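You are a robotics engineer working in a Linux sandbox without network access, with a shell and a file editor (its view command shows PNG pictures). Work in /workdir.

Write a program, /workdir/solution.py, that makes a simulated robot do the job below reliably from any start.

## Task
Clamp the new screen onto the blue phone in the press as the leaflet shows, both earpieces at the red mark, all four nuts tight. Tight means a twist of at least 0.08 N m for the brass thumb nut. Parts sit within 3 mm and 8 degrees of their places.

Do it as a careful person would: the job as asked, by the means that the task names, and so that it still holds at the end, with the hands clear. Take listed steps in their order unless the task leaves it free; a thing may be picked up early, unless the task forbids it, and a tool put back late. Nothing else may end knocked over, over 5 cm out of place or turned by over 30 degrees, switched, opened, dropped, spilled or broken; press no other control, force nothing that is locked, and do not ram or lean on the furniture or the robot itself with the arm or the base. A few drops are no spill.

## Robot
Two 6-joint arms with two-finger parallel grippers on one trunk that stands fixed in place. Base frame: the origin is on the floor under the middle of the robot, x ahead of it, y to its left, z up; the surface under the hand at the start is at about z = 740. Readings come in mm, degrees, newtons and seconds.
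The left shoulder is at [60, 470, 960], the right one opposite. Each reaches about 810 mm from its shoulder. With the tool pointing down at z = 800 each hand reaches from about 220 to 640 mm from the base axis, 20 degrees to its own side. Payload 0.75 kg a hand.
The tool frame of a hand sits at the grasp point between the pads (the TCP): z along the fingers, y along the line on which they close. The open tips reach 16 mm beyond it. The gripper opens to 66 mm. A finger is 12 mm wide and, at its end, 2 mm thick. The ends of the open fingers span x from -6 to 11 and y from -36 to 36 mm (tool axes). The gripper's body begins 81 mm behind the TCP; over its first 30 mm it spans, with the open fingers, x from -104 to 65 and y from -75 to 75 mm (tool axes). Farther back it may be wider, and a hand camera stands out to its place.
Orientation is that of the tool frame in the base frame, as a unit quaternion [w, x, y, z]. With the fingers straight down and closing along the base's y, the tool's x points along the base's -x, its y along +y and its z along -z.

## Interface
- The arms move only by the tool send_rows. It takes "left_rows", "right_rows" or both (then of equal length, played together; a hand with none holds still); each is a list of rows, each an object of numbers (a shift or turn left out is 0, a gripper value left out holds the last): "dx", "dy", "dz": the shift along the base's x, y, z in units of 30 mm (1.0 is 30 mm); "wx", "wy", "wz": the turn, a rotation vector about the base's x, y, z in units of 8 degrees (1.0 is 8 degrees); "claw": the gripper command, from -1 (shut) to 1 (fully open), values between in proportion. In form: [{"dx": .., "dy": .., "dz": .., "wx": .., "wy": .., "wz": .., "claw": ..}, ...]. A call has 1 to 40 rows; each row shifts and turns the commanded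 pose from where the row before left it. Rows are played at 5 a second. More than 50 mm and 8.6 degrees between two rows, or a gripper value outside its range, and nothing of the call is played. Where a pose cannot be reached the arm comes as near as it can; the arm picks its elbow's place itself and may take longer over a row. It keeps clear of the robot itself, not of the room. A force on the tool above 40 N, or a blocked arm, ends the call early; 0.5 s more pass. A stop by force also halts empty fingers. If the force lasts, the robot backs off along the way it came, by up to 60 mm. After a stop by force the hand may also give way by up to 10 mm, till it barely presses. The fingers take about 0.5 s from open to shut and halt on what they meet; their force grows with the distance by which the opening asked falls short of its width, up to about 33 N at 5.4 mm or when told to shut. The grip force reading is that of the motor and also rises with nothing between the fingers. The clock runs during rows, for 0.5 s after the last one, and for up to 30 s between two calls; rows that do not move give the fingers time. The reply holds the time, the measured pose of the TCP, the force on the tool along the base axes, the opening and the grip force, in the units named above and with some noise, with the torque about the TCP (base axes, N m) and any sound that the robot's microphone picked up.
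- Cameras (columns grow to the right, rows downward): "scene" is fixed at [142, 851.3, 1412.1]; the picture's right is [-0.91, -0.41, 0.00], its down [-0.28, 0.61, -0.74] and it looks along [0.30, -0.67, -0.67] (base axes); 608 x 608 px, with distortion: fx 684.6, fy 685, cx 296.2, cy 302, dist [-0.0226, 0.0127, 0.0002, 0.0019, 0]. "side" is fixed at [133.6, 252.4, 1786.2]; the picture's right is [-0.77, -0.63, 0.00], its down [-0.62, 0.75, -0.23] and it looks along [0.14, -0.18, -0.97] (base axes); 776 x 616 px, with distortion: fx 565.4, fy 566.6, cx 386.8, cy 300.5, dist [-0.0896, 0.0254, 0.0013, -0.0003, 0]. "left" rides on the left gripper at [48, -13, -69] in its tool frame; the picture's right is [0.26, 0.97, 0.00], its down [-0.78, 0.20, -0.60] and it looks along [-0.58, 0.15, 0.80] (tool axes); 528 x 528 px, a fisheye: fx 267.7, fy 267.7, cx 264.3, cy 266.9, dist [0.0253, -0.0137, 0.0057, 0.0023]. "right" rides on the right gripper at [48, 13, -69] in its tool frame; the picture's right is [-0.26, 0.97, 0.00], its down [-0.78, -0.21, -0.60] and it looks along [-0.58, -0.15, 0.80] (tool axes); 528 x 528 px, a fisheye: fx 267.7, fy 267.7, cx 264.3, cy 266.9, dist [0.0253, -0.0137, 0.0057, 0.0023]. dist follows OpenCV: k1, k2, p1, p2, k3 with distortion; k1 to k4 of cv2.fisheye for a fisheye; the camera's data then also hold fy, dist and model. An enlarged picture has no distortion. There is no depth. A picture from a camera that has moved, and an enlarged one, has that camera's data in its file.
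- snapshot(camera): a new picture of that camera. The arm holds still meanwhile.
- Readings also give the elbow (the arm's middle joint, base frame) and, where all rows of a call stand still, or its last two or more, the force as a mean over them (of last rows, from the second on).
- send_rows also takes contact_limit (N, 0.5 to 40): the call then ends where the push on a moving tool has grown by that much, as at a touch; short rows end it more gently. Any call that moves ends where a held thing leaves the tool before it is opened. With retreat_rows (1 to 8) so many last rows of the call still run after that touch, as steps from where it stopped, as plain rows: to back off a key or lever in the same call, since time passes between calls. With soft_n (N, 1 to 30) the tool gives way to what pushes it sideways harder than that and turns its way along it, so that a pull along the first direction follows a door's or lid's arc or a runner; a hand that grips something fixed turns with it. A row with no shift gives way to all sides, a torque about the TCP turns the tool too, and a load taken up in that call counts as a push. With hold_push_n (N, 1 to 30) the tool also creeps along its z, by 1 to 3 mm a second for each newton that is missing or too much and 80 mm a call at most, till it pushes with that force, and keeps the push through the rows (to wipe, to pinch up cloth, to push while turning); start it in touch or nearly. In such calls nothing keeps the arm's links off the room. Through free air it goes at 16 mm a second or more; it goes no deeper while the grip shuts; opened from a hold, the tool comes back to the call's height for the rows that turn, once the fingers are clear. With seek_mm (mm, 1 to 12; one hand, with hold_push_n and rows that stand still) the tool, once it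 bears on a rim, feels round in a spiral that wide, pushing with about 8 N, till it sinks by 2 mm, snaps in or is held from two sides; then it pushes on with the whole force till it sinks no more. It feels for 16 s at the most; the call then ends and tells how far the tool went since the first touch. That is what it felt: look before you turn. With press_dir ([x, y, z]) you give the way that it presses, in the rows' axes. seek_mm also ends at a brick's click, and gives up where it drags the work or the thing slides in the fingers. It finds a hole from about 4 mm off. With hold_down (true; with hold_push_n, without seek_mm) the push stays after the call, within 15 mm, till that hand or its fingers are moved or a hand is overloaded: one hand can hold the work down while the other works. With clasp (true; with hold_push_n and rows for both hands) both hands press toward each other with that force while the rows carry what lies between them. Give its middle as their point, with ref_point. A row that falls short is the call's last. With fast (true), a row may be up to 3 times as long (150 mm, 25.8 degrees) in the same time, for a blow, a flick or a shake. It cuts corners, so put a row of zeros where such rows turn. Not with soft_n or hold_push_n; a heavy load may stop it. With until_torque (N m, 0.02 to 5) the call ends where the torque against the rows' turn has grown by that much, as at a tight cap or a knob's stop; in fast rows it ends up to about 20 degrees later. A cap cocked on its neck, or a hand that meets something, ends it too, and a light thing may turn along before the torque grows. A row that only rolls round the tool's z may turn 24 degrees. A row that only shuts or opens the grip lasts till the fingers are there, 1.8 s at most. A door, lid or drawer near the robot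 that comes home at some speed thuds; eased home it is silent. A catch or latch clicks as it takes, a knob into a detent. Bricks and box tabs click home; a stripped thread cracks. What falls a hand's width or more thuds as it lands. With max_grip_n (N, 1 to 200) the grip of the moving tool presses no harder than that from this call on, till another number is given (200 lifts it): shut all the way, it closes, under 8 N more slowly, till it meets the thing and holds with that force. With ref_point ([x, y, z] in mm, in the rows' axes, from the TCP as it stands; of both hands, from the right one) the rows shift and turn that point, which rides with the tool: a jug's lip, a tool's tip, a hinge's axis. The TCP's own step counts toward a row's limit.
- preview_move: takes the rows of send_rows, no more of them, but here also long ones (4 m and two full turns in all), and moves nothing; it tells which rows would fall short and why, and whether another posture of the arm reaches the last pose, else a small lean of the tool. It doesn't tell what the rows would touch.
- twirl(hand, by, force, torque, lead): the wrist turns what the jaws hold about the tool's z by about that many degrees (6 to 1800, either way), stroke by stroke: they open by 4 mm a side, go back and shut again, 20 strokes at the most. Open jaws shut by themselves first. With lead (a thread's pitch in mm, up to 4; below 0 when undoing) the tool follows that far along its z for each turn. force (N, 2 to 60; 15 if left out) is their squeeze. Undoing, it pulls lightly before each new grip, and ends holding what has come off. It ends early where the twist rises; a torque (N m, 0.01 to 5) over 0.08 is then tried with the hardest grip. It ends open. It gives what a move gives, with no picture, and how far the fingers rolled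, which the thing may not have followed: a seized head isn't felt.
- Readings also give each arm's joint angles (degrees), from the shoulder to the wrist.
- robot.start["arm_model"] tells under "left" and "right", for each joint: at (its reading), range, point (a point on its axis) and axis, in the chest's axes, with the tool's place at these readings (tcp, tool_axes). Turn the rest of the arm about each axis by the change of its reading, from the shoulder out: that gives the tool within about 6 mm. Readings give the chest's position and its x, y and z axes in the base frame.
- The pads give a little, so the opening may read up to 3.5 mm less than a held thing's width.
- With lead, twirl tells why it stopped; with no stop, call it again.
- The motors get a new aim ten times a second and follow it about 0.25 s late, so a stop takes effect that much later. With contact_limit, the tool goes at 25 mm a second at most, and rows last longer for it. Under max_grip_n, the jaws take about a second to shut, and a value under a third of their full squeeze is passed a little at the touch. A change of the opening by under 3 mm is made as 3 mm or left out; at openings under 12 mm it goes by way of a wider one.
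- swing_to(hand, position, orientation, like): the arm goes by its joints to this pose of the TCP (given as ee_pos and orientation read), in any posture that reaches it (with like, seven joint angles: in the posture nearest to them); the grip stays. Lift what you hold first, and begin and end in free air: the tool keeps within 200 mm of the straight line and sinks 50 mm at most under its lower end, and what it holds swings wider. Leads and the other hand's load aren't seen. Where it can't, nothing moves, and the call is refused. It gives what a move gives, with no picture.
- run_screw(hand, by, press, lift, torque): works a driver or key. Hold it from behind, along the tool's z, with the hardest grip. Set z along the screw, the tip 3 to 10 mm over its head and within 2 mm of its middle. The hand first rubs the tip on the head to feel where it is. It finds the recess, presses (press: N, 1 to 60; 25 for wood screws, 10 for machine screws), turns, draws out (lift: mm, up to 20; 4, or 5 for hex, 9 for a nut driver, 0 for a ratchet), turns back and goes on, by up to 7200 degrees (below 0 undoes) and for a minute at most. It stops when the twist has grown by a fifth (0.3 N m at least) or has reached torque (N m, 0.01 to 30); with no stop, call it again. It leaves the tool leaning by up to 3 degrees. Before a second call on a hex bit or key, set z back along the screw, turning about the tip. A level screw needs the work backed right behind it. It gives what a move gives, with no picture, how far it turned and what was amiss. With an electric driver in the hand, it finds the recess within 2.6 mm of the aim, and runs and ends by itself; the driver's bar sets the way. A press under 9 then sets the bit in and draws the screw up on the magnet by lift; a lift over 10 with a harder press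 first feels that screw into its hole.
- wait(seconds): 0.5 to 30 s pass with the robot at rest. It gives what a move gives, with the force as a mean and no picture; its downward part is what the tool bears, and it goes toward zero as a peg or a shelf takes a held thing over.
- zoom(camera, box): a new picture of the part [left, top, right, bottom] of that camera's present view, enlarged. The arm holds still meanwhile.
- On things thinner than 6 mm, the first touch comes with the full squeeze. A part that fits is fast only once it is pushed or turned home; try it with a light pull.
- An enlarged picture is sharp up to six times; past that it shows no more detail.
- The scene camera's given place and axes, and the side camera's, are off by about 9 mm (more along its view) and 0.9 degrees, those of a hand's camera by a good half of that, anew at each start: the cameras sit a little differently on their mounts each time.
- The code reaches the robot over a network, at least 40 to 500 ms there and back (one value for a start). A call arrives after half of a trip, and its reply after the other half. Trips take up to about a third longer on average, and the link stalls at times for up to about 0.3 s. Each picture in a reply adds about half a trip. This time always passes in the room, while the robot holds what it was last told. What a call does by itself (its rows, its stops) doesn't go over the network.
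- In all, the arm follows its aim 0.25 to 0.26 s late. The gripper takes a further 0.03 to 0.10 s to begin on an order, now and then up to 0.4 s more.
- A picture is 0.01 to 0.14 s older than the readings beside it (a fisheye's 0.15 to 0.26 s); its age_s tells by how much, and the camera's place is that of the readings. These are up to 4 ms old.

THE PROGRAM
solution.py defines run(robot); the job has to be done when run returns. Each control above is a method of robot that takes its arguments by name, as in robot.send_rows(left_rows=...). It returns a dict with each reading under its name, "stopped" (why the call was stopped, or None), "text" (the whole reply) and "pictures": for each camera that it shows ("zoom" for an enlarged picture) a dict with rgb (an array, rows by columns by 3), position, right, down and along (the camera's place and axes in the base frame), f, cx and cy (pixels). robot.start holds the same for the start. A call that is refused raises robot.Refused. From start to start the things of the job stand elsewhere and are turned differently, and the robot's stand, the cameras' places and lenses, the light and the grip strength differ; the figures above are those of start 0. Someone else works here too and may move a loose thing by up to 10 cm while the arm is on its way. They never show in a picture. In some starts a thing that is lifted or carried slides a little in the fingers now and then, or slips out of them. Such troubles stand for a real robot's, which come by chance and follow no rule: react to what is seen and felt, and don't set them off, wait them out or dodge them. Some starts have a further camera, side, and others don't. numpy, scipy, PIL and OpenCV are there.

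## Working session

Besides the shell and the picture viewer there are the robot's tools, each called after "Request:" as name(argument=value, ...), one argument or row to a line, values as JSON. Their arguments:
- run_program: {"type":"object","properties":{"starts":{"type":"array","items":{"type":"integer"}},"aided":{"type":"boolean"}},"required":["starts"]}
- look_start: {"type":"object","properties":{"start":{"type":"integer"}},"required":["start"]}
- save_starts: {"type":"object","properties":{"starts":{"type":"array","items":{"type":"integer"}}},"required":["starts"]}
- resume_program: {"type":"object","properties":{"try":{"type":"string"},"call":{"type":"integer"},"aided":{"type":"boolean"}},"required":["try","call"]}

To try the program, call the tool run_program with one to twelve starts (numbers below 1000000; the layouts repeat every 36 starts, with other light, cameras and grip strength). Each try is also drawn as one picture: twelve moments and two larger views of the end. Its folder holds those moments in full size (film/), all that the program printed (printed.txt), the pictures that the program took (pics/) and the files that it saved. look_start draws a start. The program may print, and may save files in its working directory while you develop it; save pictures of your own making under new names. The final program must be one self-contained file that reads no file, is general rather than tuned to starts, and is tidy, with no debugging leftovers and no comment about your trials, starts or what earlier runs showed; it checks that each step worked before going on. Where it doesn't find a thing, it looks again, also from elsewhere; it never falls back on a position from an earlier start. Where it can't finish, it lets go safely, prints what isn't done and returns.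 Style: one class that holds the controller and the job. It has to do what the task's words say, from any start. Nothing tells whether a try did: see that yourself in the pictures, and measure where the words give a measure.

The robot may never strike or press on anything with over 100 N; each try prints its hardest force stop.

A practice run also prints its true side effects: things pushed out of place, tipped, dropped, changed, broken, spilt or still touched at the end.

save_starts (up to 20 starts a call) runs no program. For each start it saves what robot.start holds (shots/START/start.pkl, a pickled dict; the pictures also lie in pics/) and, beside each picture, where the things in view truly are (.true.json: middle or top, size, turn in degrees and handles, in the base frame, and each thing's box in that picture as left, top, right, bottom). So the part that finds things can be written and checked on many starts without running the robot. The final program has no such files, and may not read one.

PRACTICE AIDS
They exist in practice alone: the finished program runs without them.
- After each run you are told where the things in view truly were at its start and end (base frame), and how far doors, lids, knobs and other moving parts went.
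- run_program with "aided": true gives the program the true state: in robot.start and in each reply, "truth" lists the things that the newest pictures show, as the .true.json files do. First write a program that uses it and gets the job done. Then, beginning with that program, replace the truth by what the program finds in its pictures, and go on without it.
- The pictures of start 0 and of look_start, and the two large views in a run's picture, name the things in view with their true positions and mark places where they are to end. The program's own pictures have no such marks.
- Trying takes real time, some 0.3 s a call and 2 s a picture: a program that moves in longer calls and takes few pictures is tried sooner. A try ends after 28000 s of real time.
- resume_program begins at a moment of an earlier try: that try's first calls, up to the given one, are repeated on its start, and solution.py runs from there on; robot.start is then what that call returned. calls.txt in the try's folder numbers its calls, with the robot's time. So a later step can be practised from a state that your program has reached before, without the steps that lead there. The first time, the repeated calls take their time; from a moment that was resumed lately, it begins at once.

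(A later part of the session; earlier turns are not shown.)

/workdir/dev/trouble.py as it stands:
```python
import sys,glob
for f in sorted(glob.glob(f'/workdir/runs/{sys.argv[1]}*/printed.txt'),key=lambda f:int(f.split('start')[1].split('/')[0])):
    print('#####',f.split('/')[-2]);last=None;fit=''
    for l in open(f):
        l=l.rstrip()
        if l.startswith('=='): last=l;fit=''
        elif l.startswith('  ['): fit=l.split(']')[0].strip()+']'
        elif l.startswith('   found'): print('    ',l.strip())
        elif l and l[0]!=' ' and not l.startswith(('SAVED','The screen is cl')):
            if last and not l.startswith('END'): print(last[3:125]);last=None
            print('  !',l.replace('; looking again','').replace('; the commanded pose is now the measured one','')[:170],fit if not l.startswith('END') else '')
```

Request:
run_program(
  starts=[108,109,110,111,112,113,114,115,116,117,120,123],
)

```text
start 108: the program ran to its end; ended at 1902 s after 1328 calls; force stops 0; side effects: none; picture: runs/055_start108/film.png
truly, at the start (base frame, mm): screen press middle [367.0, 159.0, 772.0], turned -83.0 degrees; orange corner stop middle [312.0, 404.0, 752.0], turned 45.0 degrees; orange corner stop middle [301.0, 509.0, 752.0], turned 17.0 degrees; orange corner stop middle [296.0, 338.0, 752.0], turned 31.0 degrees; orange corner stop middle [315.0, 285.0, 752.0], turned 89.0 degrees; green rubber pad middle [468.0, 497.0, 754.0], turned -89.0 degrees; open blue phone middle [469.0, 411.0, 757.0], turned -89.0 degrees; white screen bezel middle [471.0, 325.0, 754.0], turned -89.0 degrees; new phone screen middle [503.0, -24.0, 754.0], turned -82.0 degrees; yellow rubber pad middle [515.0, -109.0, 756.0], turned -82.0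 degrees; pressure plate middle [528.0, -194.0, 758.0], turned -82.0 degrees; red clamp bar middle [248.0, -30.0, 745.0], turned -110.0 degrees; red clamp bar middle [295.0, -220.0, 745.0], turned -108.0 degrees; brass thumb nut middle [315.0, -2.0, 747.0], turned -62.0 degrees; brass thumb nut middle [366.0, -6.0, 747.0], turned -130.0 degrees; brass thumb nut middle [347.0, -64.0, 747.0], turned 68.0 degrees
truly, at the end (base frame, mm): screen press middle [362.0, 145.0, 772.0], turned -71.0 degrees; orange corner stop middle [432.0, 136.0, 766.0], turned -70.0 degrees; orange corner stop middle [292.0, 153.0, 766.0], turned 110.0 degrees; orange corner stop middle [312.0, 95.0, 766.0], turned -161.0 degrees; orange corner stop middle [412.0, 194.0, 766.0], turned 18.0 degrees; green rubber pad middle [362.0, 145.0, 755.0], turned 110.0 degrees; open blue phone middle [361.0, 145.0, 761.0], turned -71.0 degrees; white screen bezel middle [362.0, 145.0, 765.0], turned 109.0 degrees; new phone screen middle [362.0, 145.0, 767.0], turned -71.0 degrees; yellow rubber pad middle [362.0, 144.0, 772.0], turned -72.0 degrees; pressure plate middle [362.0, 145.0, 779.0], turned -71.0 degrees; red clamp bar middle [390.0, 155.0, 789.0], turned -72.0 degrees; red clamp bar middle [334.0, 135.0, 789.0], turned 109.0 degrees; brass thumb nut middle [405.0, 113.0, 803.0], turned -62.0 degrees; brass thumb nut middle [376.0, 196.0, 803.0], turned -128.0 degrees; brass thumb nut middle [348.0, 94.0, 803.0], turned 40.0 degrees

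start 109: the program ran to its end; ended at 2336 s after 1329 calls; force stops 1, the hardest at 40 N; side effects: none; picture: runs/055_start109/film.png
truly, at the start (base frame, mm): screen press middle [465.0, 55.0, 772.0], turned 88.0 degrees; orange corner stop middle [285.0, 392.0, 752.0], turned -97.0 degrees; orange corner stop middle [362.0, 326.0, 752.0], turned -169.0 degrees; orange corner stop middle [401.0, 206.0, 752.0], turned 124.0 degrees; orange corner stop middle [289.0, 197.0, 752.0], turned 169.0 degrees; green rubber pad middle [532.0, 368.0, 754.0], turned -81.0 degrees; open blue phone middle [546.0, 283.0, 757.0], turned -81.0 degrees; white screen bezel middle [559.0, 198.0, 754.0], turned -81.0 degrees; new phone screen middle [527.0, -89.0, 754.0], turned -80.0 degrees; yellow rubber pad middle [542.0, -173.0, 756.0], turned -80.0 degrees; pressure plate middle [557.0, -258.0, 758.0], turned -80.0 degrees; red clamp bar middle [280.0, -296.0, 745.0], turned 95.0 degrees; red clamp bar middle [352.0, -310.0, 745.0], turned -96.0 degrees; brass thumb nut middle [363.0, -86.0, 747.0], turned 153.0 degrees; brass thumb nut middle [322.0, -157.0, 747.0], turned 174.0 degrees; brass thumb nut middle [293.0, -54.0, 747.0], turned 147.0 degrees
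truly, at the end (base frame, mm): screen press middle [475.0, 65.0, 772.0], turned 91.0 degrees; orange corner stop middle [539.0, 36.0, 766.0], turned -87.0 degrees; orange corner stop middle [411.0, 95.0, 766.0], turned 92.0 degrees; orange corner stop middle [537.0, 98.0, 766.0], turned 0.0 degrees; orange corner stop middle [413.0, 33.0, 766.0], turned -179.0 degrees; green rubber pad middle [475.0, 66.0, 755.0], turned 92.0 degrees; open blue phone middle [475.0, 65.0, 761.0], turned 91.0 degrees; white screen bezel middle [475.0, 66.0, 765.0], turned 92.0 degrees; new phone screen middle [475.0, 64.0, 767.0], turned 91.0 degrees; yellow rubber pad middle [475.0, 66.0, 772.0], turned -89.0 degrees; pressure plate middle [475.0, 66.0, 779.0], turned 91.0 degrees; red clamp bar middle [505.0, 65.0, 789.0], turned -89.0 degrees; red clamp bar middle [446.0, 65.0, 789.0], turned 91.0 degrees; brass thumb nut middle [506.0, 22.0, 803.0], turned -35.0 degrees; brass thumb nut middle [504.0, 110.0, 803.0], turned -50.0 degrees; brass thumb nut middle [446.0, 21.0, 803.0], turned 11.0 degrees

start 110: the program ran to its end; ended at 1958 s after 1326 calls; force stops 0; side effects: none; picture: runs/055_start110/film.png
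truly, at the start (base frame, mm): screen press middle [486.0, 37.0, 772.0], turned -92.0 degrees; orange corner stop middle [322.0, -53.0, 752.0], turned 27.0 degrees; orange corner stop middle [386.0, 181.0, 752.0], turned 10.0 degrees; orange corner stop middle [351.0, 241.0, 752.0], turned 79.0 degrees; orange corner stop middle [366.0, 306.0, 752.0], turned -51.0 degrees; green rubber pad middle [551.0, 375.0, 754.0], turned -105.0 degrees; open blue phone middle [530.0, 291.0, 757.0], turned -105.0 degrees; white screen bezel middle [508.0, 208.0, 754.0], turned -105.0 degrees; new phone screen middle [550.0, -100.0, 754.0], turned -97.0 degrees; yellow rubber pad middle [540.0, -185.0, 756.0], turned -97.0 degrees; pressure plate middle [530.0, -271.0, 758.0], turned -97.0 degrees; red clamp bar middle [359.0, -351.0, 745.0], turned -4.0 degrees; red clamp bar middle [293.0, -146.0, 745.0], turned -121.0 degrees; brass thumb nut middle [287.0, 56.0, 747.0], turned 98.0 degrees; brass thumb nut middle [394.0, -100.0, 747.0], turned -104.0 degrees; brass thumb nut middle [406.0, -214.0, 747.0], turned -85.0 degrees
truly, at the end (base frame, mm): screen press middle [491.0, 67.0, 772.0], turned -86.0 degrees; orange corner stop middle [556.0, 40.0, 766.0], turned -85.0 degrees; orange corner stop middle [430.0, 32.0, 766.0], turned -177.0 degrees; orange corner stop middle [552.0, 101.0, 766.0], turned 3.0 degrees; orange corner stop middle [426.0, 93.0, 766.0], turned 94.0 degrees; green rubber pad middle [491.0, 67.0, 755.0], turned 94.0 degrees; open blue phone middle [491.0, 67.0, 761.0], turned -87.0 degrees; white screen bezel middle [491.0, 66.0, 765.0], turned 93.0 degrees; new phone screen middle [490.0, 67.0, 767.0], turned -86.0 degrees; yellow rubber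 pad middle [491.0, 66.0, 772.0], turned 94.0 degrees; pressure plate middle [491.0, 66.0, 779.0], turned 93.0 degrees; red clamp bar middle [461.0, 65.0, 789.0], turned 94.0 degrees; red clamp bar middle [521.0, 68.0, 790.0], turned 94.0 degrees; brass thumb nut middle [518.0, 112.0, 803.0], turned 103.0 degrees; brass thumb nut middle [464.0, 21.0, 803.0], turned -142.0 degrees; brass thumb nut middle [458.0, 109.0, 803.0], turned -83.0 degrees

start 111: the program ran to its end; ended at 2582 s after 1695 calls; force stops 0; side effects: none; picture: runs/055_start111/film.png
truly, at the start (base frame, mm): screen press middle [559.0, 93.0, 772.0], turned -97.0 degrees; orange corner stop middle [440.0, 408.0, 752.0], turned -8.0 degrees; orange corner stop middle [403.0, 34.0, 752.0], turned 164.0 degrees; orange corner stop middle [388.0, 469.0, 752.0], turned -123.0 degrees; orange corner stop middle [399.0, 101.0, 752.0], turned 45.0 degrees; green rubber pad middle [634.0, 429.0, 754.0], turned -102.0 degrees; open blue phone middle [615.0, 345.0, 757.0], turned -102.0 degrees; white screen bezel middle [597.0, 261.0, 754.0], turned -102.0 degrees; new phone screen middle [564.0, -44.0, 754.0], turned -90.0 degrees; yellow rubber pad middle [564.0, -130.0, 756.0], turned -90.0 degrees; pressure plate middle [564.0, -216.0, 758.0], turned -90.0 degrees; red clamp bar middle [370.0, 218.0, 745.0], turned -72.0 degrees; red clamp bar middle [557.0, -294.0, 745.0], turned 170.0 degrees; brass thumb nut middle [405.0, -42.0, 747.0], turned 112.0 degrees; brass thumb nut middle [322.0, -46.0, 747.0], turned 97.0 degrees; brass thumb nut middle [430.0, -98.0, 747.0], turned -57.0 degrees
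truly, at the end (base frame, mm): screen press middle [550.0, 109.0, 772.0], turned -82.0 degrees; orange corner stop middle [492.0, 70.0, 766.0], turned -174.0 degrees; orange corner stop middle [617.0, 87.0, 766.0], turned -82.0 degrees; orange corner stop middle [608.0, 148.0, 766.0], turned 8.0 degrees; orange corner stop middle [483.0, 131.0, 766.0], turned 98.0 degrees; green rubber pad middle [550.0, 108.0, 755.0], turned -82.0 degrees; open blue phone middle [551.0, 109.0, 761.0], turned -82.0 degrees; white screen bezel middle [550.0, 108.0, 765.0], turned -83.0 degrees; new phone screen middle [550.0, 109.0, 767.0], turned -82.0 degrees; yellow rubber pad middle [550.0, 109.0, 772.0], turned -82.0 degrees; pressure plate middle [550.0, 108.0, 779.0], turned -82.0 degrees; red clamp bar middle [521.0, 104.0, 789.0], turned -82.0 degrees; red clamp bar middle [579.0, 113.0, 790.0], turned -82.0 degrees; brass thumb nut middle [574.0, 156.0, 803.0], turned 109.0 degrees; brass thumb nut middle [514.0, 148.0, 803.0], turned 93.0 degrees; brass thumb nut middle [586.0, 69.0, 803.0], turned -46.0 degrees

start 112: the program ran to its end; ended at 2075 s after 1205 calls; force stops 0; side effects: press nut2 on the floor; picture: runs/055_start112/film.png
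truly, at the start (base frame, mm): screen press middle [473.0, 53.0, 772.0], turned -99.0 degrees; orange corner stop middle [358.0, 413.0, 752.0], turned -102.0 degrees; orange corner stop middle [288.0, 212.0, 752.0], turned 75.0 degrees; orange corner stop middle [338.0, 215.0, 752.0], turned 177.0 degrees; orange corner stop middle [354.0, 343.0, 752.0], turned 107.0 degrees; green rubber pad middle [509.0, 376.0, 754.0], turned -102.0 degrees; open blue phone middle [491.0, 292.0, 757.0], turned -102.0 degrees; white screen bezel middle [474.0, 208.0, 754.0], turned -102.0 degrees; new phone screen middle [570.0, -97.0, 754.0], turned -87.0 degrees; yellow rubber pad middle [575.0, -182.0, 756.0], turned -87.0 degrees; pressure plate middle [579.0, -268.0, 758.0], turned -87.0 degrees; red clamp bar middle [318.0, -91.0, 745.0], turned 118.0 degrees; red clamp bar middle [336.0, -267.0, 745.0], turned -104.0 degrees; brass thumb nut middle [426.0, -90.0, 747.0], turned -166.0 degrees; brass thumb nut middle [404.0, -176.0, 747.0], turned -125.0 degrees; brass thumb nut middle [442.0, -243.0, 747.0], turned -1.0 degrees
truly, at the end (base frame, mm): screen press middle [398.0, 15.0, 772.0], turned -107.0 degrees; orange corner stop middle [449.0, -33.0, 766.0], turned -106.0 degrees; orange corner stop middle [347.0, 62.0, 766.0], turned 73.0 degrees; orange corner stop middle [329.0, 4.0, 766.0], turned 162.0 degrees; orange corner stop middle [467.0, 25.0, 766.0], turned -17.0 degrees; green rubber pad middle [397.0, 14.0, 755.0], turned -107.0 degrees; open blue phone middle [397.0, 14.0, 761.0], turned -107.0 degrees; white screen bezel middle [397.0, 14.0, 765.0], turned -107.0 degrees; new phone screen middle [398.0, 14.0, 767.0], turned -107.0 degrees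; yellow rubber pad middle [398.0, 14.0, 772.0], turned 74.0 degrees; pressure plate middle [398.0, 14.0, 779.0], turned 73.0 degrees; red clamp bar middle [426.0, 5.0, 789.0], turned 73.0 degrees; red clamp bar middle [369.0, 23.0, 789.0], turned -107.0 degrees; brass thumb nut middle [382.0, 65.0, 809.0], turned 174.0 degrees; brass thumb nut middle [414.0, -36.0, 809.0], turned -142.0 degrees; brass thumb nut middle [440.0, 48.0, 803.0], turned 163.0 degrees

start 113: the program ran to its end; ended at 2073 s after 1278 calls; force stops 0; side effects: none; picture: runs/055_start113/film.png
truly, at the start (base frame, mm): screen press middle [503.0, -5.0, 772.0], turned -88.0 degrees; orange corner stop middle [464.0, 322.0, 752.0], turned -42.0 degrees; orange corner stop middle [338.0, 17.0, 752.0], turned -19.0 degrees; orange corner stop middle [421.0, 112.0, 752.0], turned 6.0 degrees; orange corner stop middle [437.0, 250.0, 752.0], turned 176.0 degrees; green rubber pad middle [605.0, 339.0, 754.0], turned -87.0 degrees; open blue phone middle [609.0, 254.0, 757.0], turned -87.0 degrees; white screen bezel middle [614.0, 168.0, 754.0], turned -87.0 degrees; new phone screen middle [596.0, -168.0, 754.0], turned -101.0 degrees; yellow rubber pad middle [579.0, -252.0, 756.0], turned -101.0 degrees; pressure plate middle [562.0, -336.0, 758.0], turned -101.0 degrees; red clamp bar middle [387.0, -153.0, 745.0], turned -80.0 degrees; red clamp bar middle [321.0, -277.0, 745.0], turned 85.0 degrees; brass thumb nut middle [335.0, -81.0, 747.0], turned -78.0 degrees; brass thumb nut middle [441.0, -233.0, 747.0], turned -54.0 degrees; brass thumb nut middle [392.0, -314.0, 747.0], turned 77.0 degrees
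truly, at the end (base frame, mm): screen press middle [504.0, -10.0, 772.0], turned -96.0 degrees; orange corner stop middle [438.0, -34.0, 766.0], turned 175.0 degrees; orange corner stop middle [444.0, 27.0, 766.0], turned 85.0 degrees; orange corner stop middle [563.0, -47.0, 766.0], turned -95.0 degrees; orange corner stop middle [569.0, 14.0, 766.0], turned -6.0 degrees; green rubber pad middle [504.0, -10.0, 755.0], turned 85.0 degrees; open blue phone middle [503.0, -10.0, 761.0], turned -96.0 degrees; white screen bezel middle [504.0, -10.0, 765.0], turned -96.0 degrees; new phone screen middle [503.0, -10.0, 767.0], turned -96.0 degrees; yellow rubber pad middle [503.0, -10.0, 772.0], turned 84.0 degrees; pressure plate middle [503.0, -10.0, 779.0], turned 83.0 degrees; red clamp bar middle [533.0, -13.0, 790.0], turned -96.0 degrees; red clamp bar middle [475.0, -7.0, 789.0], turned 84.0 degrees; brass thumb nut middle [529.0, -57.0, 803.0], turned -87.0 degrees; brass thumb nut middle [538.0, 31.0, 803.0], turned -60.0 degrees; brass thumb nut middle [478.0, 37.0, 803.0], turned 54.0 degrees

start 114: the program ran to its end; ended at 2805 s after 1764 calls; force stops 0; side effects: none; picture: runs/055_start114/film.png
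truly, at the start (base frame, mm): screen press middle [533.0, 53.0, 772.0], turned -90.0 degrees; orange corner stop middle [382.0, 322.0, 752.0], turned 145.0 degrees; orange corner stop middle [481.0, 288.0, 752.0], turned -91.0 degrees; orange corner stop middle [400.0, 52.0, 752.0], turned -73.0 degrees; orange corner stop middle [389.0, 233.0, 752.0], turned 137.0 degrees; green rubber pad middle [618.0, 365.0, 754.0], turned -85.0 degrees; open blue phone middle [626.0, 279.0, 757.0], turned -85.0 degrees; white screen bezel middle [633.0, 193.0, 754.0], turned -85.0 degrees; new phone screen middle [603.0, -97.0, 754.0], turned -99.0 degrees; yellow rubber pad middle [589.0, -182.0, 756.0], turned -99.0 degrees; pressure plate middle [575.0, -267.0, 758.0], turned -99.0 degrees; red clamp bar middle [371.0, 154.0, 745.0], turned -155.0 degrees; red clamp bar middle [395.0, -361.0, 745.0], turned -178.0 degrees; brass thumb nut middle [331.0, 39.0, 747.0], turned 78.0 degrees; brass thumb nut middle [398.0, -30.0, 747.0], turned 99.0 degrees; brass thumb nut middle [411.0, -238.0, 747.0], turned -113.0 degrees
truly, at the end (base frame, mm): screen press middle [529.0, 60.0, 772.0], turned -100.0 degrees; orange corner stop middle [597.0, 79.0, 766.0], turned -10.0 degrees; orange corner stop middle [473.0, 101.0, 766.0], turned 81.0 degrees; orange corner stop middle [586.0, 19.0, 766.0], turned -100.0 degrees; orange corner stop middle [462.0, 41.0, 766.0], turned 170.0 degrees; green rubber pad middle [529.0, 60.0, 755.0], turned 81.0 degrees; open blue phone middle [530.0, 61.0, 761.0], turned -100.0 degrees; white screen bezel middle [530.0, 59.0, 765.0], turned -100.0 degrees; new phone screen middle [529.0, 60.0, 767.0], turned -100.0 degrees; yellow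 rubber pad middle [529.0, 60.0, 772.0], turned -100.0 degrees; pressure plate middle [529.0, 59.0, 779.0], turned -100.0 degrees; red clamp bar middle [501.0, 65.0, 789.0], turned -100.0 degrees; red clamp bar middle [559.0, 55.0, 790.0], turned 80.0 degrees; brass thumb nut middle [492.0, 22.0, 803.0], turned 69.0 degrees; brass thumb nut middle [567.0, 98.0, 803.0], turned 74.0 degrees; brass thumb nut middle [551.0, 11.0, 803.0], turned -111.0 degrees

start 115: the program ran to its end; ended at 797 s after 385 calls; force stops 0; side effects: none; picture: runs/055_start115/film.png
truly, at the start (base frame, mm): screen press middle [473.0, -2.0, 772.0], turned -93.0 degrees; orange corner stop middle [347.0, -40.0, 752.0], turned 169.0 degrees; orange corner stop middle [377.0, 113.0, 752.0], turned -52.0 degrees; orange corner stop middle [321.0, 309.0, 752.0], turned 36.0 degrees; orange corner stop middle [294.0, 223.0, 752.0], turned 6.0 degrees; green rubber pad middle [563.0, 315.0, 754.0], turned -110.0 degrees; open blue phone middle [533.0, 235.0, 757.0], turned -110.0 degrees; white screen bezel middle [503.0, 154.0, 754.0], turned -110.0 degrees; new phone screen middle [558.0, -184.0, 754.0], turned -100.0 degrees; yellow rubber pad middle [544.0, -269.0, 756.0], turned -100.0 degrees; pressure plate middle [529.0, -354.0, 758.0], turned -100.0 degrees; red clamp bar middle [285.0, -10.0, 745.0], turned 80.0 degrees; red clamp bar middle [294.0, -319.0, 745.0], turned 126.0 degrees; brass thumb nut middle [368.0, -105.0, 747.0], turned 0.0 degrees; brass thumb nut middle [386.0, -167.0, 747.0], turned -23.0 degrees; brass thumb nut middle [301.0, -176.0, 747.0], turned -63.0 degrees
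truly, at the end (base frame, mm): screen press middle [405.0, 14.0, 772.0], turned -98.0 degrees; orange corner stop middle [463.0, -25.0, 766.0], turned -99.0 degrees; orange corner stop middle [338.0, -7.0, 766.0], turned 173.0 degrees; orange corner stop middle [472.0, 36.0, 766.0], turned -8.0 degrees; orange corner stop middle [347.0, 53.0, 766.0], turned 82.0 degrees; green rubber pad middle [403.0, 2.0, 769.0], turned -98.0 degrees; open blue phone middle [533.0, 235.0, 757.0], turned -110.0 degrees; white screen bezel middle [503.0, 154.0, 754.0], turned -110.0 degrees; new phone screen middle [558.0, -184.0, 754.0], turned -100.0 degrees; yellow rubber pad middle [544.0, -269.0, 756.0], turned -100.0 degrees; pressure plate middle [529.0, -354.0, 758.0], turned -100.0 degrees; red clamp bar middle [343.0, -209.0, 745.0], turned 91.0 degrees; red clamp bar middle [294.0, -319.0, 745.0], turned 126.0 degrees; brass thumb nut middle [368.0, -105.0, 747.0], turned 0.0 degrees; brass thumb nut middle [386.0, -167.0, 747.0], turned -23.0 degrees; brass thumb nut middle [301.0, -176.0, 747.0], turned -63.0 degrees

start 116: the program ran to its end; ended at 2194 s after 1184 calls; force stops 0; side effects: none; picture: runs/055_start116/film.png
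truly, at the start (base frame, mm): screen press middle [465.0, -4.0, 772.0], turned -97.0 degrees; orange corner stop middle [432.0, -125.0, 752.0], turned -80.0 degrees; orange corner stop middle [294.0, 174.0, 752.0], turned -48.0 degrees; orange corner stop middle [305.0, 249.0, 752.0], turned -34.0 degrees; orange corner stop middle [318.0, 34.0, 752.0], turned 21.0 degrees; green rubber pad middle [428.0, 321.0, 754.0], turned -79.0 degrees; open blue phone middle [444.0, 237.0, 757.0], turned -79.0 degrees; white screen bezel middle [460.0, 152.0, 754.0], turned -79.0 degrees; new phone screen middle [556.0, -166.0, 754.0], turned -93.0 degrees; yellow rubber pad middle [552.0, -252.0, 756.0], turned -93.0 degrees; pressure plate middle [547.0, -337.0, 758.0], turned -93.0 degrees; red clamp bar middle [313.0, -167.0, 745.0], turned -131.0 degrees; red clamp bar middle [336.0, -322.0, 745.0], turned -83.0 degrees; brass thumb nut middle [312.0, -88.0, 747.0], turned -98.0 degrees; brass thumb nut middle [416.0, -244.0, 747.0], turned 167.0 degrees; brass thumb nut middle [400.0, -187.0, 747.0], turned -144.0 degrees
truly, at the end (base frame, mm): screen press middle [462.0, -21.0, 772.0], turned -96.0 degrees; orange corner stop middle [396.0, -45.0, 766.0], turned 174.0 degrees; orange corner stop middle [521.0, -58.0, 766.0], turned -95.0 degrees; orange corner stop middle [402.0, 16.0, 766.0], turned 85.0 degrees; orange corner stop middle [528.0, 3.0, 766.0], turned -7.0 degrees; green rubber pad middle [462.0, -22.0, 755.0], turned -95.0 degrees; open blue phone middle [461.0, -21.0, 761.0], turned -96.0 degrees; white screen bezel middle [462.0, -21.0, 765.0], turned -96.0 degrees; new phone screen middle [462.0, -20.0, 767.0], turned -96.0 degrees; yellow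 rubber pad middle [462.0, -21.0, 772.0], turned -96.0 degrees; pressure plate middle [461.0, -21.0, 780.0], turned -96.0 degrees; red clamp bar middle [433.0, -18.0, 789.0], turned -96.0 degrees; red clamp bar middle [492.0, -23.0, 790.0], turned 84.0 degrees; brass thumb nut middle [428.0, -62.0, 803.0], turned -106.0 degrees; brass thumb nut middle [436.0, 26.0, 803.0], turned 145.0 degrees; brass thumb nut middle [487.0, -68.0, 803.0], turned -148.0 degrees

start 117: the program ran to its end; ended at 2627 s after 1480 calls; force stops 1, the hardest at 40 N; side effects: none; picture: runs/055_start117/film.png
truly, at the start (base frame, mm): screen press middle [484.0, 107.0, 772.0], turned -86.0 degrees; orange corner stop middle [336.0, 361.0, 752.0], turned 57.0 degrees; orange corner stop middle [425.0, 314.0, 752.0], turned -58.0 degrees; orange corner stop middle [323.0, 265.0, 752.0], turned 77.0 degrees; orange corner stop middle [348.0, 418.0, 752.0], turned -33.0 degrees; green rubber pad middle [574.0, 442.0, 754.0], turned -86.0 degrees; open blue phone middle [579.0, 356.0, 757.0], turned -86.0 degrees; white screen bezel middle [585.0, 270.0, 754.0], turned -86.0 degrees; new phone screen middle [529.0, -90.0, 754.0], turned -99.0 degrees; yellow rubber pad middle [516.0, -175.0, 756.0], turned -99.0 degrees; pressure plate middle [503.0, -260.0, 758.0], turned -99.0 degrees; red clamp bar middle [304.0, 4.0, 745.0], turned -172.0 degrees; red clamp bar middle [325.0, -286.0, 745.0], turned -176.0 degrees; brass thumb nut middle [284.0, -86.0, 747.0], turned -83.0 degrees; brass thumb nut middle [389.0, -90.0, 747.0], turned 141.0 degrees; brass thumb nut middle [346.0, -180.0, 747.0], turned -81.0 degrees
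truly, at the end (base frame, mm): screen press middle [455.0, 101.0, 772.0], turned -74.0 degrees; orange corner stop middle [386.0, 113.0, 766.0], turned 106.0 degrees; orange corner stop middle [507.0, 148.0, 766.0], turned 17.0 degrees; orange corner stop middle [403.0, 54.0, 766.0], turned -164.0 degrees; orange corner stop middle [524.0, 89.0, 766.0], turned -73.0 degrees; green rubber pad middle [455.0, 101.0, 755.0], turned -73.0 degrees; open blue phone middle [455.0, 101.0, 761.0], turned -74.0 degrees; white screen bezel middle [455.0, 101.0, 765.0], turned -74.0 degrees; new phone screen middle [455.0, 101.0, 767.0], turned -74.0 degrees; yellow rubber pad middle [455.0, 101.0, 772.0], turned -74.0 degrees; pressure plate middle [456.0, 100.0, 779.0], turned -74.0 degrees; red clamp bar middle [427.0, 92.0, 789.0], turned 106.0 degrees; red clamp bar middle [485.0, 109.0, 789.0], turned 106.0 degrees; brass thumb nut middle [439.0, 50.0, 803.0], turned -121.0 degrees; brass thumb nut middle [414.0, 135.0, 803.0], turned 159.0 degrees; brass thumb nut middle [496.0, 67.0, 803.0], turned -80.0 degrees

start 120: the program ran to its end; ended at 2317 s after 1329 calls; force stops 0; side effects: none; picture: runs/055_start120/film.png
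truly, at the start (base frame, mm): screen press middle [433.0, 15.0, 772.0], turned -89.0 degrees; orange corner stop middle [347.0, 196.0, 752.0], turned -33.0 degrees; orange corner stop middle [293.0, 139.0, 752.0], turned 161.0 degrees; orange corner stop middle [305.0, -87.0, 752.0], turned -150.0 degrees; orange corner stop middle [283.0, 372.0, 752.0], turned 159.0 degrees; green rubber pad middle [467.0, 329.0, 754.0], turned -80.0 degrees; open blue phone middle [482.0, 244.0, 757.0], turned -80.0 degrees; white screen bezel middle [496.0, 159.0, 754.0], turned -80.0 degrees; new phone screen middle [462.0, -161.0, 754.0], turned -75.0 degrees; yellow rubber pad middle [484.0, -244.0, 756.0], turned -75.0 degrees; pressure plate middle [506.0, -327.0, 758.0], turned -75.0 degrees; red clamp bar middle [282.0, 28.0, 745.0], turned 82.0 degrees; red clamp bar middle [290.0, -276.0, 745.0], turned 84.0 degrees; brass thumb nut middle [300.0, -173.0, 747.0], turned 70.0 degrees; brass thumb nut middle [215.0, -119.0, 747.0], turned -137.0 degrees; brass thumb nut middle [339.0, -303.0, 747.0], turned 37.0 degrees
truly, at the end (base frame, mm): screen press middle [400.0, 10.0, 772.0], turned -101.0 degrees; orange corner stop middle [332.0, -8.0, 766.0], turned 169.0 degrees; orange corner stop middle [344.0, 52.0, 766.0], turned 79.0 degrees; orange corner stop middle [456.0, -32.0, 766.0], turned -100.0 degrees; orange corner stop middle [468.0, 28.0, 766.0], turned -11.0 degrees; green rubber pad middle [400.0, 10.0, 755.0], turned 79.0 degrees; open blue phone middle [400.0, 10.0, 761.0], turned -101.0 degrees; white screen bezel middle [400.0, 10.0, 765.0], turned -102.0 degrees; new phone screen middle [400.0, 11.0, 767.0], turned -101.0 degrees; yellow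 rubber pad middle [400.0, 10.0, 772.0], turned 79.0 degrees; pressure plate middle [399.0, 10.0, 779.0], turned 79.0 degrees; red clamp bar middle [429.0, 5.0, 790.0], turned -101.0 degrees; red clamp bar middle [370.0, 16.0, 789.0], turned 79.0 degrees; brass thumb nut middle [421.0, -39.0, 803.0], turned 31.0 degrees; brass thumb nut middle [379.0, 59.0, 803.0], turned -159.0 degrees; brass thumb nut middle [362.0, -27.0, 803.0], turned 1.0 degrees

start 123: the program ran to its end; ended at 2096 s after 1365 calls; force stops 0; side effects: none; picture: runs/055_start123/film.png
truly, at the start (base frame, mm): screen press middle [444.0, 63.0, 772.0], turned -87.0 degrees; orange corner stop middle [593.0, 109.0, 752.0], turned 162.0 degrees; orange corner stop middle [309.0, 338.0, 752.0], turned 146.0 degrees; orange corner stop middle [282.0, 109.0, 752.0], turned 74.0 degrees; orange corner stop middle [333.0, 420.0, 752.0], turned -118.0 degrees; green rubber pad middle [481.0, 390.0, 754.0], turned -82.0 degrees; open blue phone middle [493.0, 304.0, 757.0], turned -82.0 degrees; white screen bezel middle [505.0, 219.0, 754.0], turned -82.0 degrees; new phone screen middle [557.0, -80.0, 754.0], turned -96.0 degrees; yellow rubber pad middle [548.0, -166.0, 756.0], turned -96.0 degrees; pressure plate middle [539.0, -251.0, 758.0], turned -96.0 degrees; red clamp bar middle [338.0, -148.0, 745.0], turned -100.0 degrees; red clamp bar middle [370.0, -338.0, 745.0], turned 3.0 degrees; brass thumb nut middle [302.0, -2.0, 747.0], turned -176.0 degrees; brass thumb nut middle [389.0, -119.0, 747.0], turned -70.0 degrees; brass thumb nut middle [382.0, -56.0, 747.0], turned -142.0 degrees
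truly, at the end (base frame, mm): screen press middle [445.0, 69.0, 772.0], turned -84.0 degrees; orange corner stop middle [511.0, 46.0, 767.0], turned -84.0 degrees; orange corner stop middle [504.0, 107.0, 766.0], turned 6.0 degrees; orange corner stop middle [385.0, 32.0, 766.0], turned -176.0 degrees; orange corner stop middle [379.0, 93.0, 766.0], turned 98.0 degrees; green rubber pad middle [445.0, 69.0, 755.0], turned -83.0 degrees; open blue phone middle [445.0, 70.0, 761.0], turned -84.0 degrees; white screen bezel middle [445.0, 69.0, 765.0], turned -83.0 degrees; new phone screen middle [445.0, 69.0, 767.0], turned -84.0 degrees; yellow rubber pad middle [445.0, 70.0, 772.0], turned -84.0 degrees; pressure plate middle [445.0, 68.0, 779.0], turned 96.0 degrees; red clamp bar middle [475.0, 72.0, 789.0], turned -84.0 degrees; red clamp bar middle [415.0, 66.0, 789.0], turned 96.0 degrees; brass thumb nut middle [479.0, 29.0, 803.0], turned 125.0 degrees; brass thumb nut middle [419.0, 22.0, 803.0], turned -57.0 degrees; brass thumb nut middle [410.0, 110.0, 803.0], turned -149.0 degrees
```

```bash
cd /workdir; python3 dev/trouble.py 055 | cut -c1-230
```

```text
##### 055_start108
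  ! END t 1901.8 calls 1328 cpu 114 rss 168 
##### 055_start109
t2227 pull left [ 354.85   58.14 -179.37] -> [ 419.85   58.22 -179.52]
  ! the left arm was stopped: stopped in row 3 (left hand): the force on the tool passed its limit at 40 N (the readings are from after the stop) 
  ! END t 2336.0 calls 1329 cpu 148 rss 168 
##### 055_start110
t255 pull left [490.85  32.71  -1.81] -> [438.65  63.68   8.9 ]
  ! the left arm was stopped: stopped in row 3 (left hand): the held thing left the tool 
  ! END t 1957.8 calls 1326 cpu 118 rss 168 
##### 055_start111
t1069 screen R tilt0 (-6.5, 180, 28, 0) cost 192 from [569. -47. 752.  -0.] to [ 435. -285.   90.]
  ! the screen is not where it was [63]
     found screen [568.8 -57.6 751.1   0.2  -0.3   1.9] 0.92
t1267 pressure plate R tilt0 (0.5, 0, -14, 0) cost 51 from [ 569. -218.  752.   -0.] slot [ 0.  0. 21.  0.]
  ! the pressure plate is not where it was [78]
     found pressure plate [ 574.4 -229.2  749.3    0.3   -0.1    1.9] 0.99
t2159 tighten left [30. 44. 48.]
  ! the fingers have missed the thumb nut [160]
t2493 pull left [475.69  84.8    3.38] -> [540.65  85.33   4.4 ]
  ! the left camera does not find the press 
  ! END t 2581.9 calls 1695 cpu 200 rss 168 
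##### 055_start112
t1481 tighten left [-30. -44.  48.]
  ! the nut is not on its post [121]
  ! a thumb nut is not to be found [137]
  ! Stopped because a thumb nut is not to be found. Not done: tightening the nuts, putting the press back. [149]
  ! END t 2075.1 calls 1205 cpu 137 rss 167 
##### 055_start113
t172 corner stop L tilt0 (7, 0, 0, 0) cost 47 from [ 427.  118.  740. -174.] to [405. 150.   0.]
  ! the corner stop is not where it was [1]
     found corner stop [ 508.6  104.8  740.    -0.    -0.  -171. ] 0.95
  ! END t 2072.7 calls 1278 cpu 135 rss 170 
##### 055_start114
t370 pull right [532.27  47.46   0.5 ] -> [478.37  37.52 -15.58]
  ! the right arm was stopped: stopped in row 5 (right hand): the held thing left the tool 
t1505 thumb nut L tilt0 (3, 270, 0, 0) cost 10 from [330. 135. 740.   0.] slot [-30.  44.  48.   0.]
  ! the left arm was stopped: stopped in row 8 (left hand): the held thing left the tool [118]
     found thumb nut [354.8 145.5 754.   -0.8 180.    0. ] 0.98
     found thumb nut [353.9 202.9 751.7 -47.2  80.8  47.2] 0.98
     found thumb nut [361.9 207.9 740.    0.    0.   -0.7] 0.99
  ! END t 2804.6 calls 1764 cpu 225 rss 168 
##### 055_start115
t725 green pad L tilt0 (-6.5, 180, 0, 0) cost 26 from [567. 314. 752. 159.] slot [  0.   0.   3. 180.]
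  ! the left arm was stopped: stopped in row 8 (left hand): the held thing left the tool [39]
     found green pad [407.   -0.3 768.    2.7  42.3 166.7] 0.95
  ! Stopped because there is no way to get the green pad into the press. Not done: fitting the green pad, fitting the phone, fitting the bezel, fitting the screen, fitting th [39]
  ! END t 797.0 calls 385 cpu 65 rss 168 
##### 055_start116
  ! END t 2193.8 calls 1184 cpu 93 rss 167 
##### 055_start117
t1092 clamp bar R tilt0 (2, 0, 0, 0) cost 17 from [ 331. -286.  740.    4.] slot [-30.   0.  31. -90.]
  ! the right arm was stopped: stopped in row 8 (right hand): the held thing left the tool [76]
     found clamp bar [ 325.9 -236.5  747.1    9.5   -8.9  170.6] 0.79
t1201 clamp bar R tilt9 (2, 180, 0, 0) cost 14 from [ 326. -236.  747.  171.] slot [-30.   0.  31.  90.]
  ! the clamp bar is not where it was [77]
     found clamp bar [ 326.1 -244.6  736.4   -3.6  -10.7  177.7] 0.96
t1583 thumb nut R tilt0 (3, 90, 0, 0) cost 48 from [396. -90. 740.  -1.] to [300. -60.   0.]
  ! the thumb nut is not where it was [114]
     found thumb nut [428.6 -41.7 740.    0.    0.   -0.6] 0.99
t2591 pull left [419.38  72.87  12.4 ] -> [479.72  96.53  14.79]
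  ! the left arm was stopped: stopped in row 3 (left hand): the force on the tool passed its limit at 40 N (the readings are from after the stop) 
  ! END t 2627.2 calls 1480 cpu 164 rss 175 
##### 055_start120
t1062 thumb nut L tilt0 (3, 0, 0, 0) cost 13 from [255. -75. 740.   0.] slot [30. 44. 48.  0.]
  ! the thumb nut does not go on [104]
     found thumb nut [245.7 -71.9 740.    0.    0.   -3.3] 0.98
t1309 thumb nut L tilt0 (3, 270, 0, 0) cost 10 from [270.   0. 740.   0.] slot [30. 44. 48.  0.]
  ! the thumb nut is not where it was [108]
     found thumb nut [284.3 -79.2 740.    0.    0.   -0.4] 0.99
  ! END t 2317.3 calls 1329 cpu 101 rss 169 
##### 055_start123
t219 thumb nut R tilt0 (3, 90, 0, 0) cost 42 from [397. -53. 740.  -0.] to [ 450. -135.    0.]
  ! the thumb nut is not where it was [3]
     found thumb nut [444.  -96.4 740.    0.    0.    0.4] 0.98
  ! END t 2096.2 calls 1365 cpu 148 rss 168 
```

```bash
cd /workdir; sed -n '/t1481 tighten/,$p' runs/055_start112/printed.txt | grep -v '^$' | cut -c1-220 | head -60; echo; grep -n -B40 't1481 tighten' runs/055_start112/printed.txt | cut -c1-220 | tail -42; cat dev/fits.py
```

```text
== t1481 tighten left [-30. -44.  48.]
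  [119] t1490 locate thumb  0.93/83 [ 0.1  0.2  0.5 -0.  -0.  -1.1]
  [120] t1502 locate thumb  0.63/56 [ 0.1 -0.6  0.4 -0.   0.   0.2]
   shut 22.7 33.0
   spin 47.1 wound 160 seen z 48.8 22.7
  [121] t1518 locate thumb  0.16/14 [-1.7 -2.2 -0.   0.  -0.  -0.3]
the nut is not on its post; looking again
   sight True [392.42  13.51 -17.62]
  [122] t1528 aim_at press 1.00/194 [-0.1  0.5 -0.3 -0.2  0.2  0. ]
  [123] t1528 locate thumb  0.31/31 [-2.3  2.  -0.1  0.  -0.1  0.5]
  [124] t1544 inspect 0.23 [351. -20. 775.] -> 0.00 [351. -20. 775.] tilt 7
  [125] t1571 inspect 0.29 [329.   5. 770.] -> 0.00 [329.   5. 770.] tilt 4
  [126] t1621 inspect 0.96 [ 403. -463.  740.] -> 0.41 [ 393. -455.  744.] tilt 38
  [127] t1625 inspect 0.90 [ 583. -535.  740.] -> 0.31 [ 538. -563.  752.] tilt 90
  [128] t1635 inspect 0.80 [768. 442. 740.] -> 0.37 [736. 427. 752.] tilt 90
  [129] t1645 inspect 0.58 [ 710. -130.  740.] -> 0.18 [ 724. -150.  752.] tilt 90
  [130] t1698 inspect 1.00 [ 401. -457.  740.] -> 0.42 [ 393. -456.  744.] tilt 38
  [131] t1708 inspect 0.75 [698. 414. 740.] -> 0.31 [691. 433. 752.] tilt 90
  [132] t1719 inspect 0.71 [ 749. -105.  740.] -> 0.21 [712. -97. 744.] tilt 38
  [133] t1724 inspect 0.69 [749. -59. 740.] -> 0.21 [698. -73. 752.] tilt 90
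  [134] t1783 inspect 1.00 [770. 449. 740.] -> 0.23 [730. 428. 740.] tilt 0
  [135] t1793 inspect 1.00 [ 404. -460.  740.] -> 0.51 [ 413. -455.  752.] tilt 90
  [136] t1797 inspect 1.00 [ 513. -524.  740.] -> 0.34 [ 495. -533.  752.] tilt 90
  [137] t1797 inspect 0.76 [749. -19. 740.] -> 0.00 [749. -19. 740.] tilt 0
a thumb nut is not to be found; looking again
   sight True [392.45  13.51 -17.61]
  [138] t1886 inspect 0.94 [ 403. -460.  740.] -> 0.40 [ 393. -455.  744.] tilt 38
  [139] t1895 inspect 0.87 [770. 445. 740.] -> 0.36 [732. 426. 752.] tilt 90
  [140] t1905 inspect 0.78 [ 583. -531.  740.] -> 0.34 [ 572. -566.  752.] tilt 90
  [141] t1914 inspect 0.64 [391.  13. 740.] -> 0.03 [383. -34. 791.] tilt 179
  [142] t1964 inspect 1.00 [ 402. -459.  740.] -> 0.43 [ 412. -458.  752.] tilt 90
  [143] t1974 inspect 0.77 [695. 407. 740.] -> 0.35 [704. 426. 752.] tilt 90
  [144] t1984 inspect 0.66 [ 746. -103.  740.] -> 0.19 [718. -91. 754.] tilt 180
  [145] t1989 inspect 0.66 [748. -57. 740.] -> 0.19 [698. -75. 752.] tilt 90
  [146] t2045 inspect 1.00 [ 402. -458.  740.] -> 0.51 [ 413. -455.  752.] tilt 90
  [147] t2049 inspect 1.00 [ 511. -525.  740.] -> 0.33 [ 498. -532.  744.] tilt 38
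  [148] t2059 inspect 0.87 [770. 442. 740.] -> 0.30 [759. 420. 752.] tilt 90
  [149] t2069 inspect 0.67 [ 718. -104.  740.] -> 0.22 [ 707. -130.  744.] tilt 38
Stopped because a thumb nut is not to be found. Not done: tightening the nuts, putting the press back.
END t 2075.1 calls 1205 cpu 137 rss 167

246-   shut 22.3 33.1
247-  [104] t1264 check_hold thumb  0.91/60 [ 0.3 -0.8  0.4  0.   0.1  0.1]
248-SAVED c741 t 1279.0 call 741
249-== t1279 thumb nut L tilt0 (3, 270, 0, 0) cost 10 from [285. -60. 740.   0.] slot [-30.  44.  48.   0.]
250-  [105] t1293 locate thumb  1.00/89 [0.  1.9 0.6 0.1 0.  3.9]
251-   shut 22.3 33.8
252-  [106] t1307 check_hold thumb  0.94/56 [ 1.2  0.4 -0.1  0.2 -0.1 -0.6]
253-  [107] t1312 check_hold thumb  1.00/55 [-0.  -0.3 -0.4  0.1 -0.   0.7]
254-  [108] t1312 aim_at press 1.00/50 [ 0.3 -0.  -0.1  0.3  0.1 -0.2]
255-     settle  [-0.4  0.2  7.1  0.2 -0.2 -0.3] [ 7. -8. -5.]
256-     lower   [-0.2  1.8  0.7  0.4  0.  -0.2] [-2.  2.  6.]
257-     wiggle  [-0.1  1.7  0.6  0.5  0.1 -0.3] [-8.  8.  5.]
258-  [109] t1323 check_hold thumb  1.00/56 [-0.1 -0.7 -0.2  0.1  0.2  0.4]
259-  [110] t1327 locate thumb  0.94/84 [-0.3  0.5  0.6  0.  -0.  -5.3]
260-SAVED c771 t 1326.8 call 771
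261-== t1327 tighten left [30. 44. 48.]
262-  [111] t1336 locate thumb  1.00/91 [ 0.1 -0.6  1.  -0.1  0.1  2.6]
263-  [112] t1344 locate thumb  0.98/87 [ 0.4  0.  -0.1 -0.  -0.1 -0.6]
264-   shut 22.3 32.8
265-   spin 47.1 wound 160 seen z 48.9 22.3
266-  [113] t1361 locate thumb  0.99/88 [ 0.1 -0.1 -0.7 -0.1 -0.1  0.5]
267-   shut 22.3 33.0
268-   spin 46.2 wound 160 seen z 48.2 22.3
269-  [114] t1378 locate thumb  0.99/88 [-0.2  0.2 -0.9 -0.1 -0.1  0.5]
270-   shut 22.3 33.2
271-   spin 45.3 wound 160 seen z 47.3 22.3
272-  [115] t1395 locate thumb  0.99/88 [ 0.2 -0.1 -1.  -0.1 -0.1  0.5]
273-   shut 22.3 32.9
274-   spin 44.4 wound 160 seen z 46.3 22.3
275-  [116] t1409 locate thumb  0.98/87 [-0.  -0.  -1.1 -0.1 -0.1  0.7]
276-   shut 22.3 32.8
277-   spin 43.6 wound 160 seen z 45.2 22.3
278-  [117] t1422 locate thumb  0.92/84 [-0.3  0.3 -1.1 -0.1 -0.1  1.4]
279-   shut 22.3 32.7
280-   spin 42.7 wound 160 seen z 44.1 22.3
281-  [118] t1441 locate thumb  0.89/81 [ 0.2 -0.4 -0.6 -0.  -0.1  1.5]
282-   shut 22.7 32.6
283-   steps 6/9.9 2/0.1 6/0.1 9/0.0 7/9.9 1/9.8 4/0.0 5/0.1 5/0.3 4/9.9 6/9.7 6/0.4 4/0.1 10/0.3 9/1.5 10/0.4 20/0.4 19/9.2 22/0.6 34/3.2 29/3.9 25/3.8
284-   wrench True friction 0.12 wound 104 22.3
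285-SAVED c877 t 1480.8 call 877
286:== t1481 tighten left [-30. -44.  48.]
import sys,glob,cv2,numpy as np
run=glob.glob(f'/workdir/runs/{sys.argv[1]}*')[0];F=sorted(glob.glob(run+'/fits/*.jpg'))
if len(sys.argv)>2:
    N=[]
    for a in sys.argv[2].split(','):
        N+=list(range(int(a.split('-')[0]),int(a.split('-')[-1])+1))
    F=[f'{run}/fits/{n:03d}.jpg' for n in N]
ims=[cv2.imread(f) for f in F];ims=[i for i in ims if i is not None];n=len(ims);cols=min(n,2) if n<=4 else 3 if n<=6 else 4 if n<=12 else 5;size=min(792,1700//cols)
ims=[cv2.resize(i,(size,size),interpolation=cv2.INTER_AREA) for i in ims]
while len(ims)%cols: ims.append(np.zeros_like(ims[0]))
cv2.imwrite('/tmp/a.png',np.vstack([np.hstack(ims[i:i+cols]) for i in range(0,len(ims),cols)]))
```

```bash
cd /workdir; sed -n '/t725 green pad/,$p' runs/055_start115/printed.txt | grep -v '^$' | cut -c1-260 | head -30
```

```text
== t725 green pad L tilt0 (-6.5, 180, 0, 0) cost 26 from [567. 314. 752. 159.] slot [  0.   0.   3. 180.]
  [36] t740 locate green  1.00/174 [-0.  -0.2 -0.   0.  -0.1  0.1]
   shut 57.1 13.5
  [37] t749 check_hold green  1.00/152 [-0.4  0.3  0.1  0.1  0.   0.2]
  [38] t757 check_hold green  1.00/155 [ 0.1 -0.  -4.6 -0.  -1.4  0.4]
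  [39] t757 aim_at press 0.70/144 [ 0.4  0.9  0.5 -0.1  0.1  0. ]
the left arm was stopped: stopped in row 8 (left hand): the held thing left the tool; the commanded pose is now the measured one; looking again
   sight True [408.73  12.9   -8.18]
   found green pad [407.   -0.3 768.    2.7  42.3 166.7] 0.95
Stopped because there is no way to get the green pad into the press. Not done: fitting the green pad, fitting the phone, fitting the bezel, fitting the screen, fitting the yellow pad, fitting the pressure plate, fitting the clamp bars, fitting the thumb nuts, 
END t 797.0 calls 385 cpu 65 rss 168
```

View /workdir/runs/055_start115/film.png

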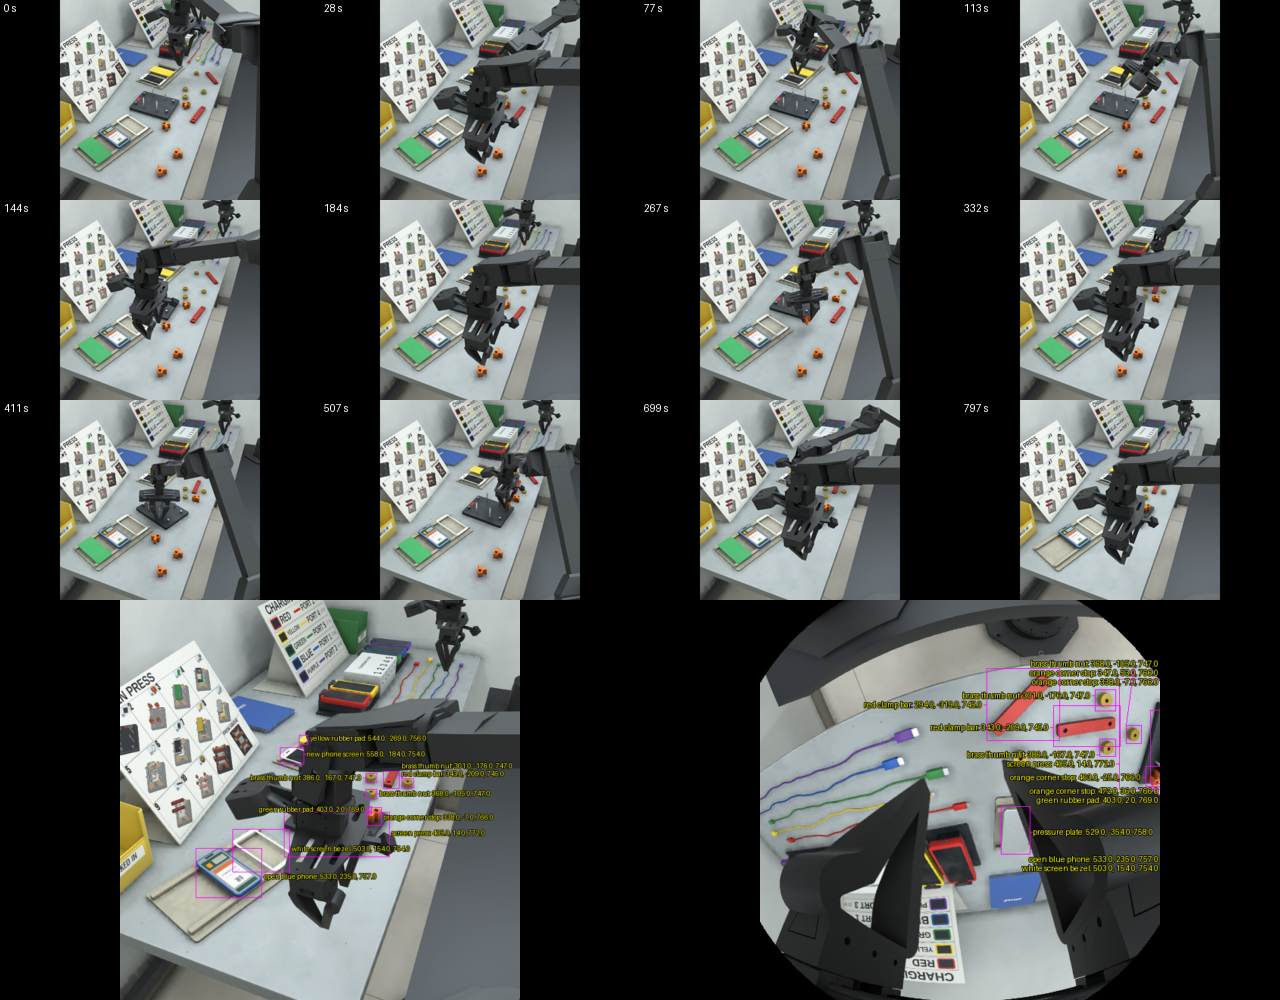

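```bash
cd /workdir; ls runs/055_start115/pics | tail -8; python3 dev/fits.py 055_start112 119-123; cp /tmp/a.png /tmp/b.png; python3 dev/fits.py 055_start115 37-39; cat dev/pics.py; tail -12 runs/055_start115/calls.txt | cut -c1-200
```

```text
416_left.json
416_left.png
417_left.json
417_left.png
425_left.json
425_left.png
431_right.json
431_right.png
import sys,glob,cv2,numpy as np
run=f'/workdir/runs/{sys.argv[1]}';t0,t1=map(float,sys.argv[2:4]);step=int(sys.argv[4]) if len(sys.argv)>4 else 1
F=[];P=iter(sorted((f for f in glob.glob(run+'/pics/*.png') if '/000_' not in f),key=lambda f:int(f.split('/')[-1].split('_')[0])))
for l in open(run+'/calls.txt'):
    w=l.split()
    if len(w)>3 and w[3] in('zoom','snapshot'):
        f=next(P)
        if t0<=float(w[1])<=t1: F.append((f,w[1]))
F=F[::-1][::step][::-1];n=len(F);cols=min(n,3) if n<=6 else 4 if n<=12 else 6;size=min(528,1500//cols)
ims=[cv2.putText(cv2.resize(cv2.imread(f),(size,size),interpolation=cv2.INTER_AREA),t,(5,20),0,0.6,(0,255,255),2) for f,t in F]
while len(ims)%cols: ims.append(np.zeros_like(ims[0]))
cv2.imwrite('/tmp/a.png',np.vstack([np.hstack(ims[i:i+cols]) for i in range(0,len(ims),cols)]))
374 767.0 s send_rows
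375 769.4 s send_rows
376 770.5 s swing_to
377 774.2 s send_rows
378 774.6 s snapshot
379 776.8 s swing_to
380 780.3 s send_rows
381 781.4 s swing_to
382 786.1 s send_rows
383 786.5 s snapshot
384 792.7 s swing_to
385 797.0 s send_rows
```

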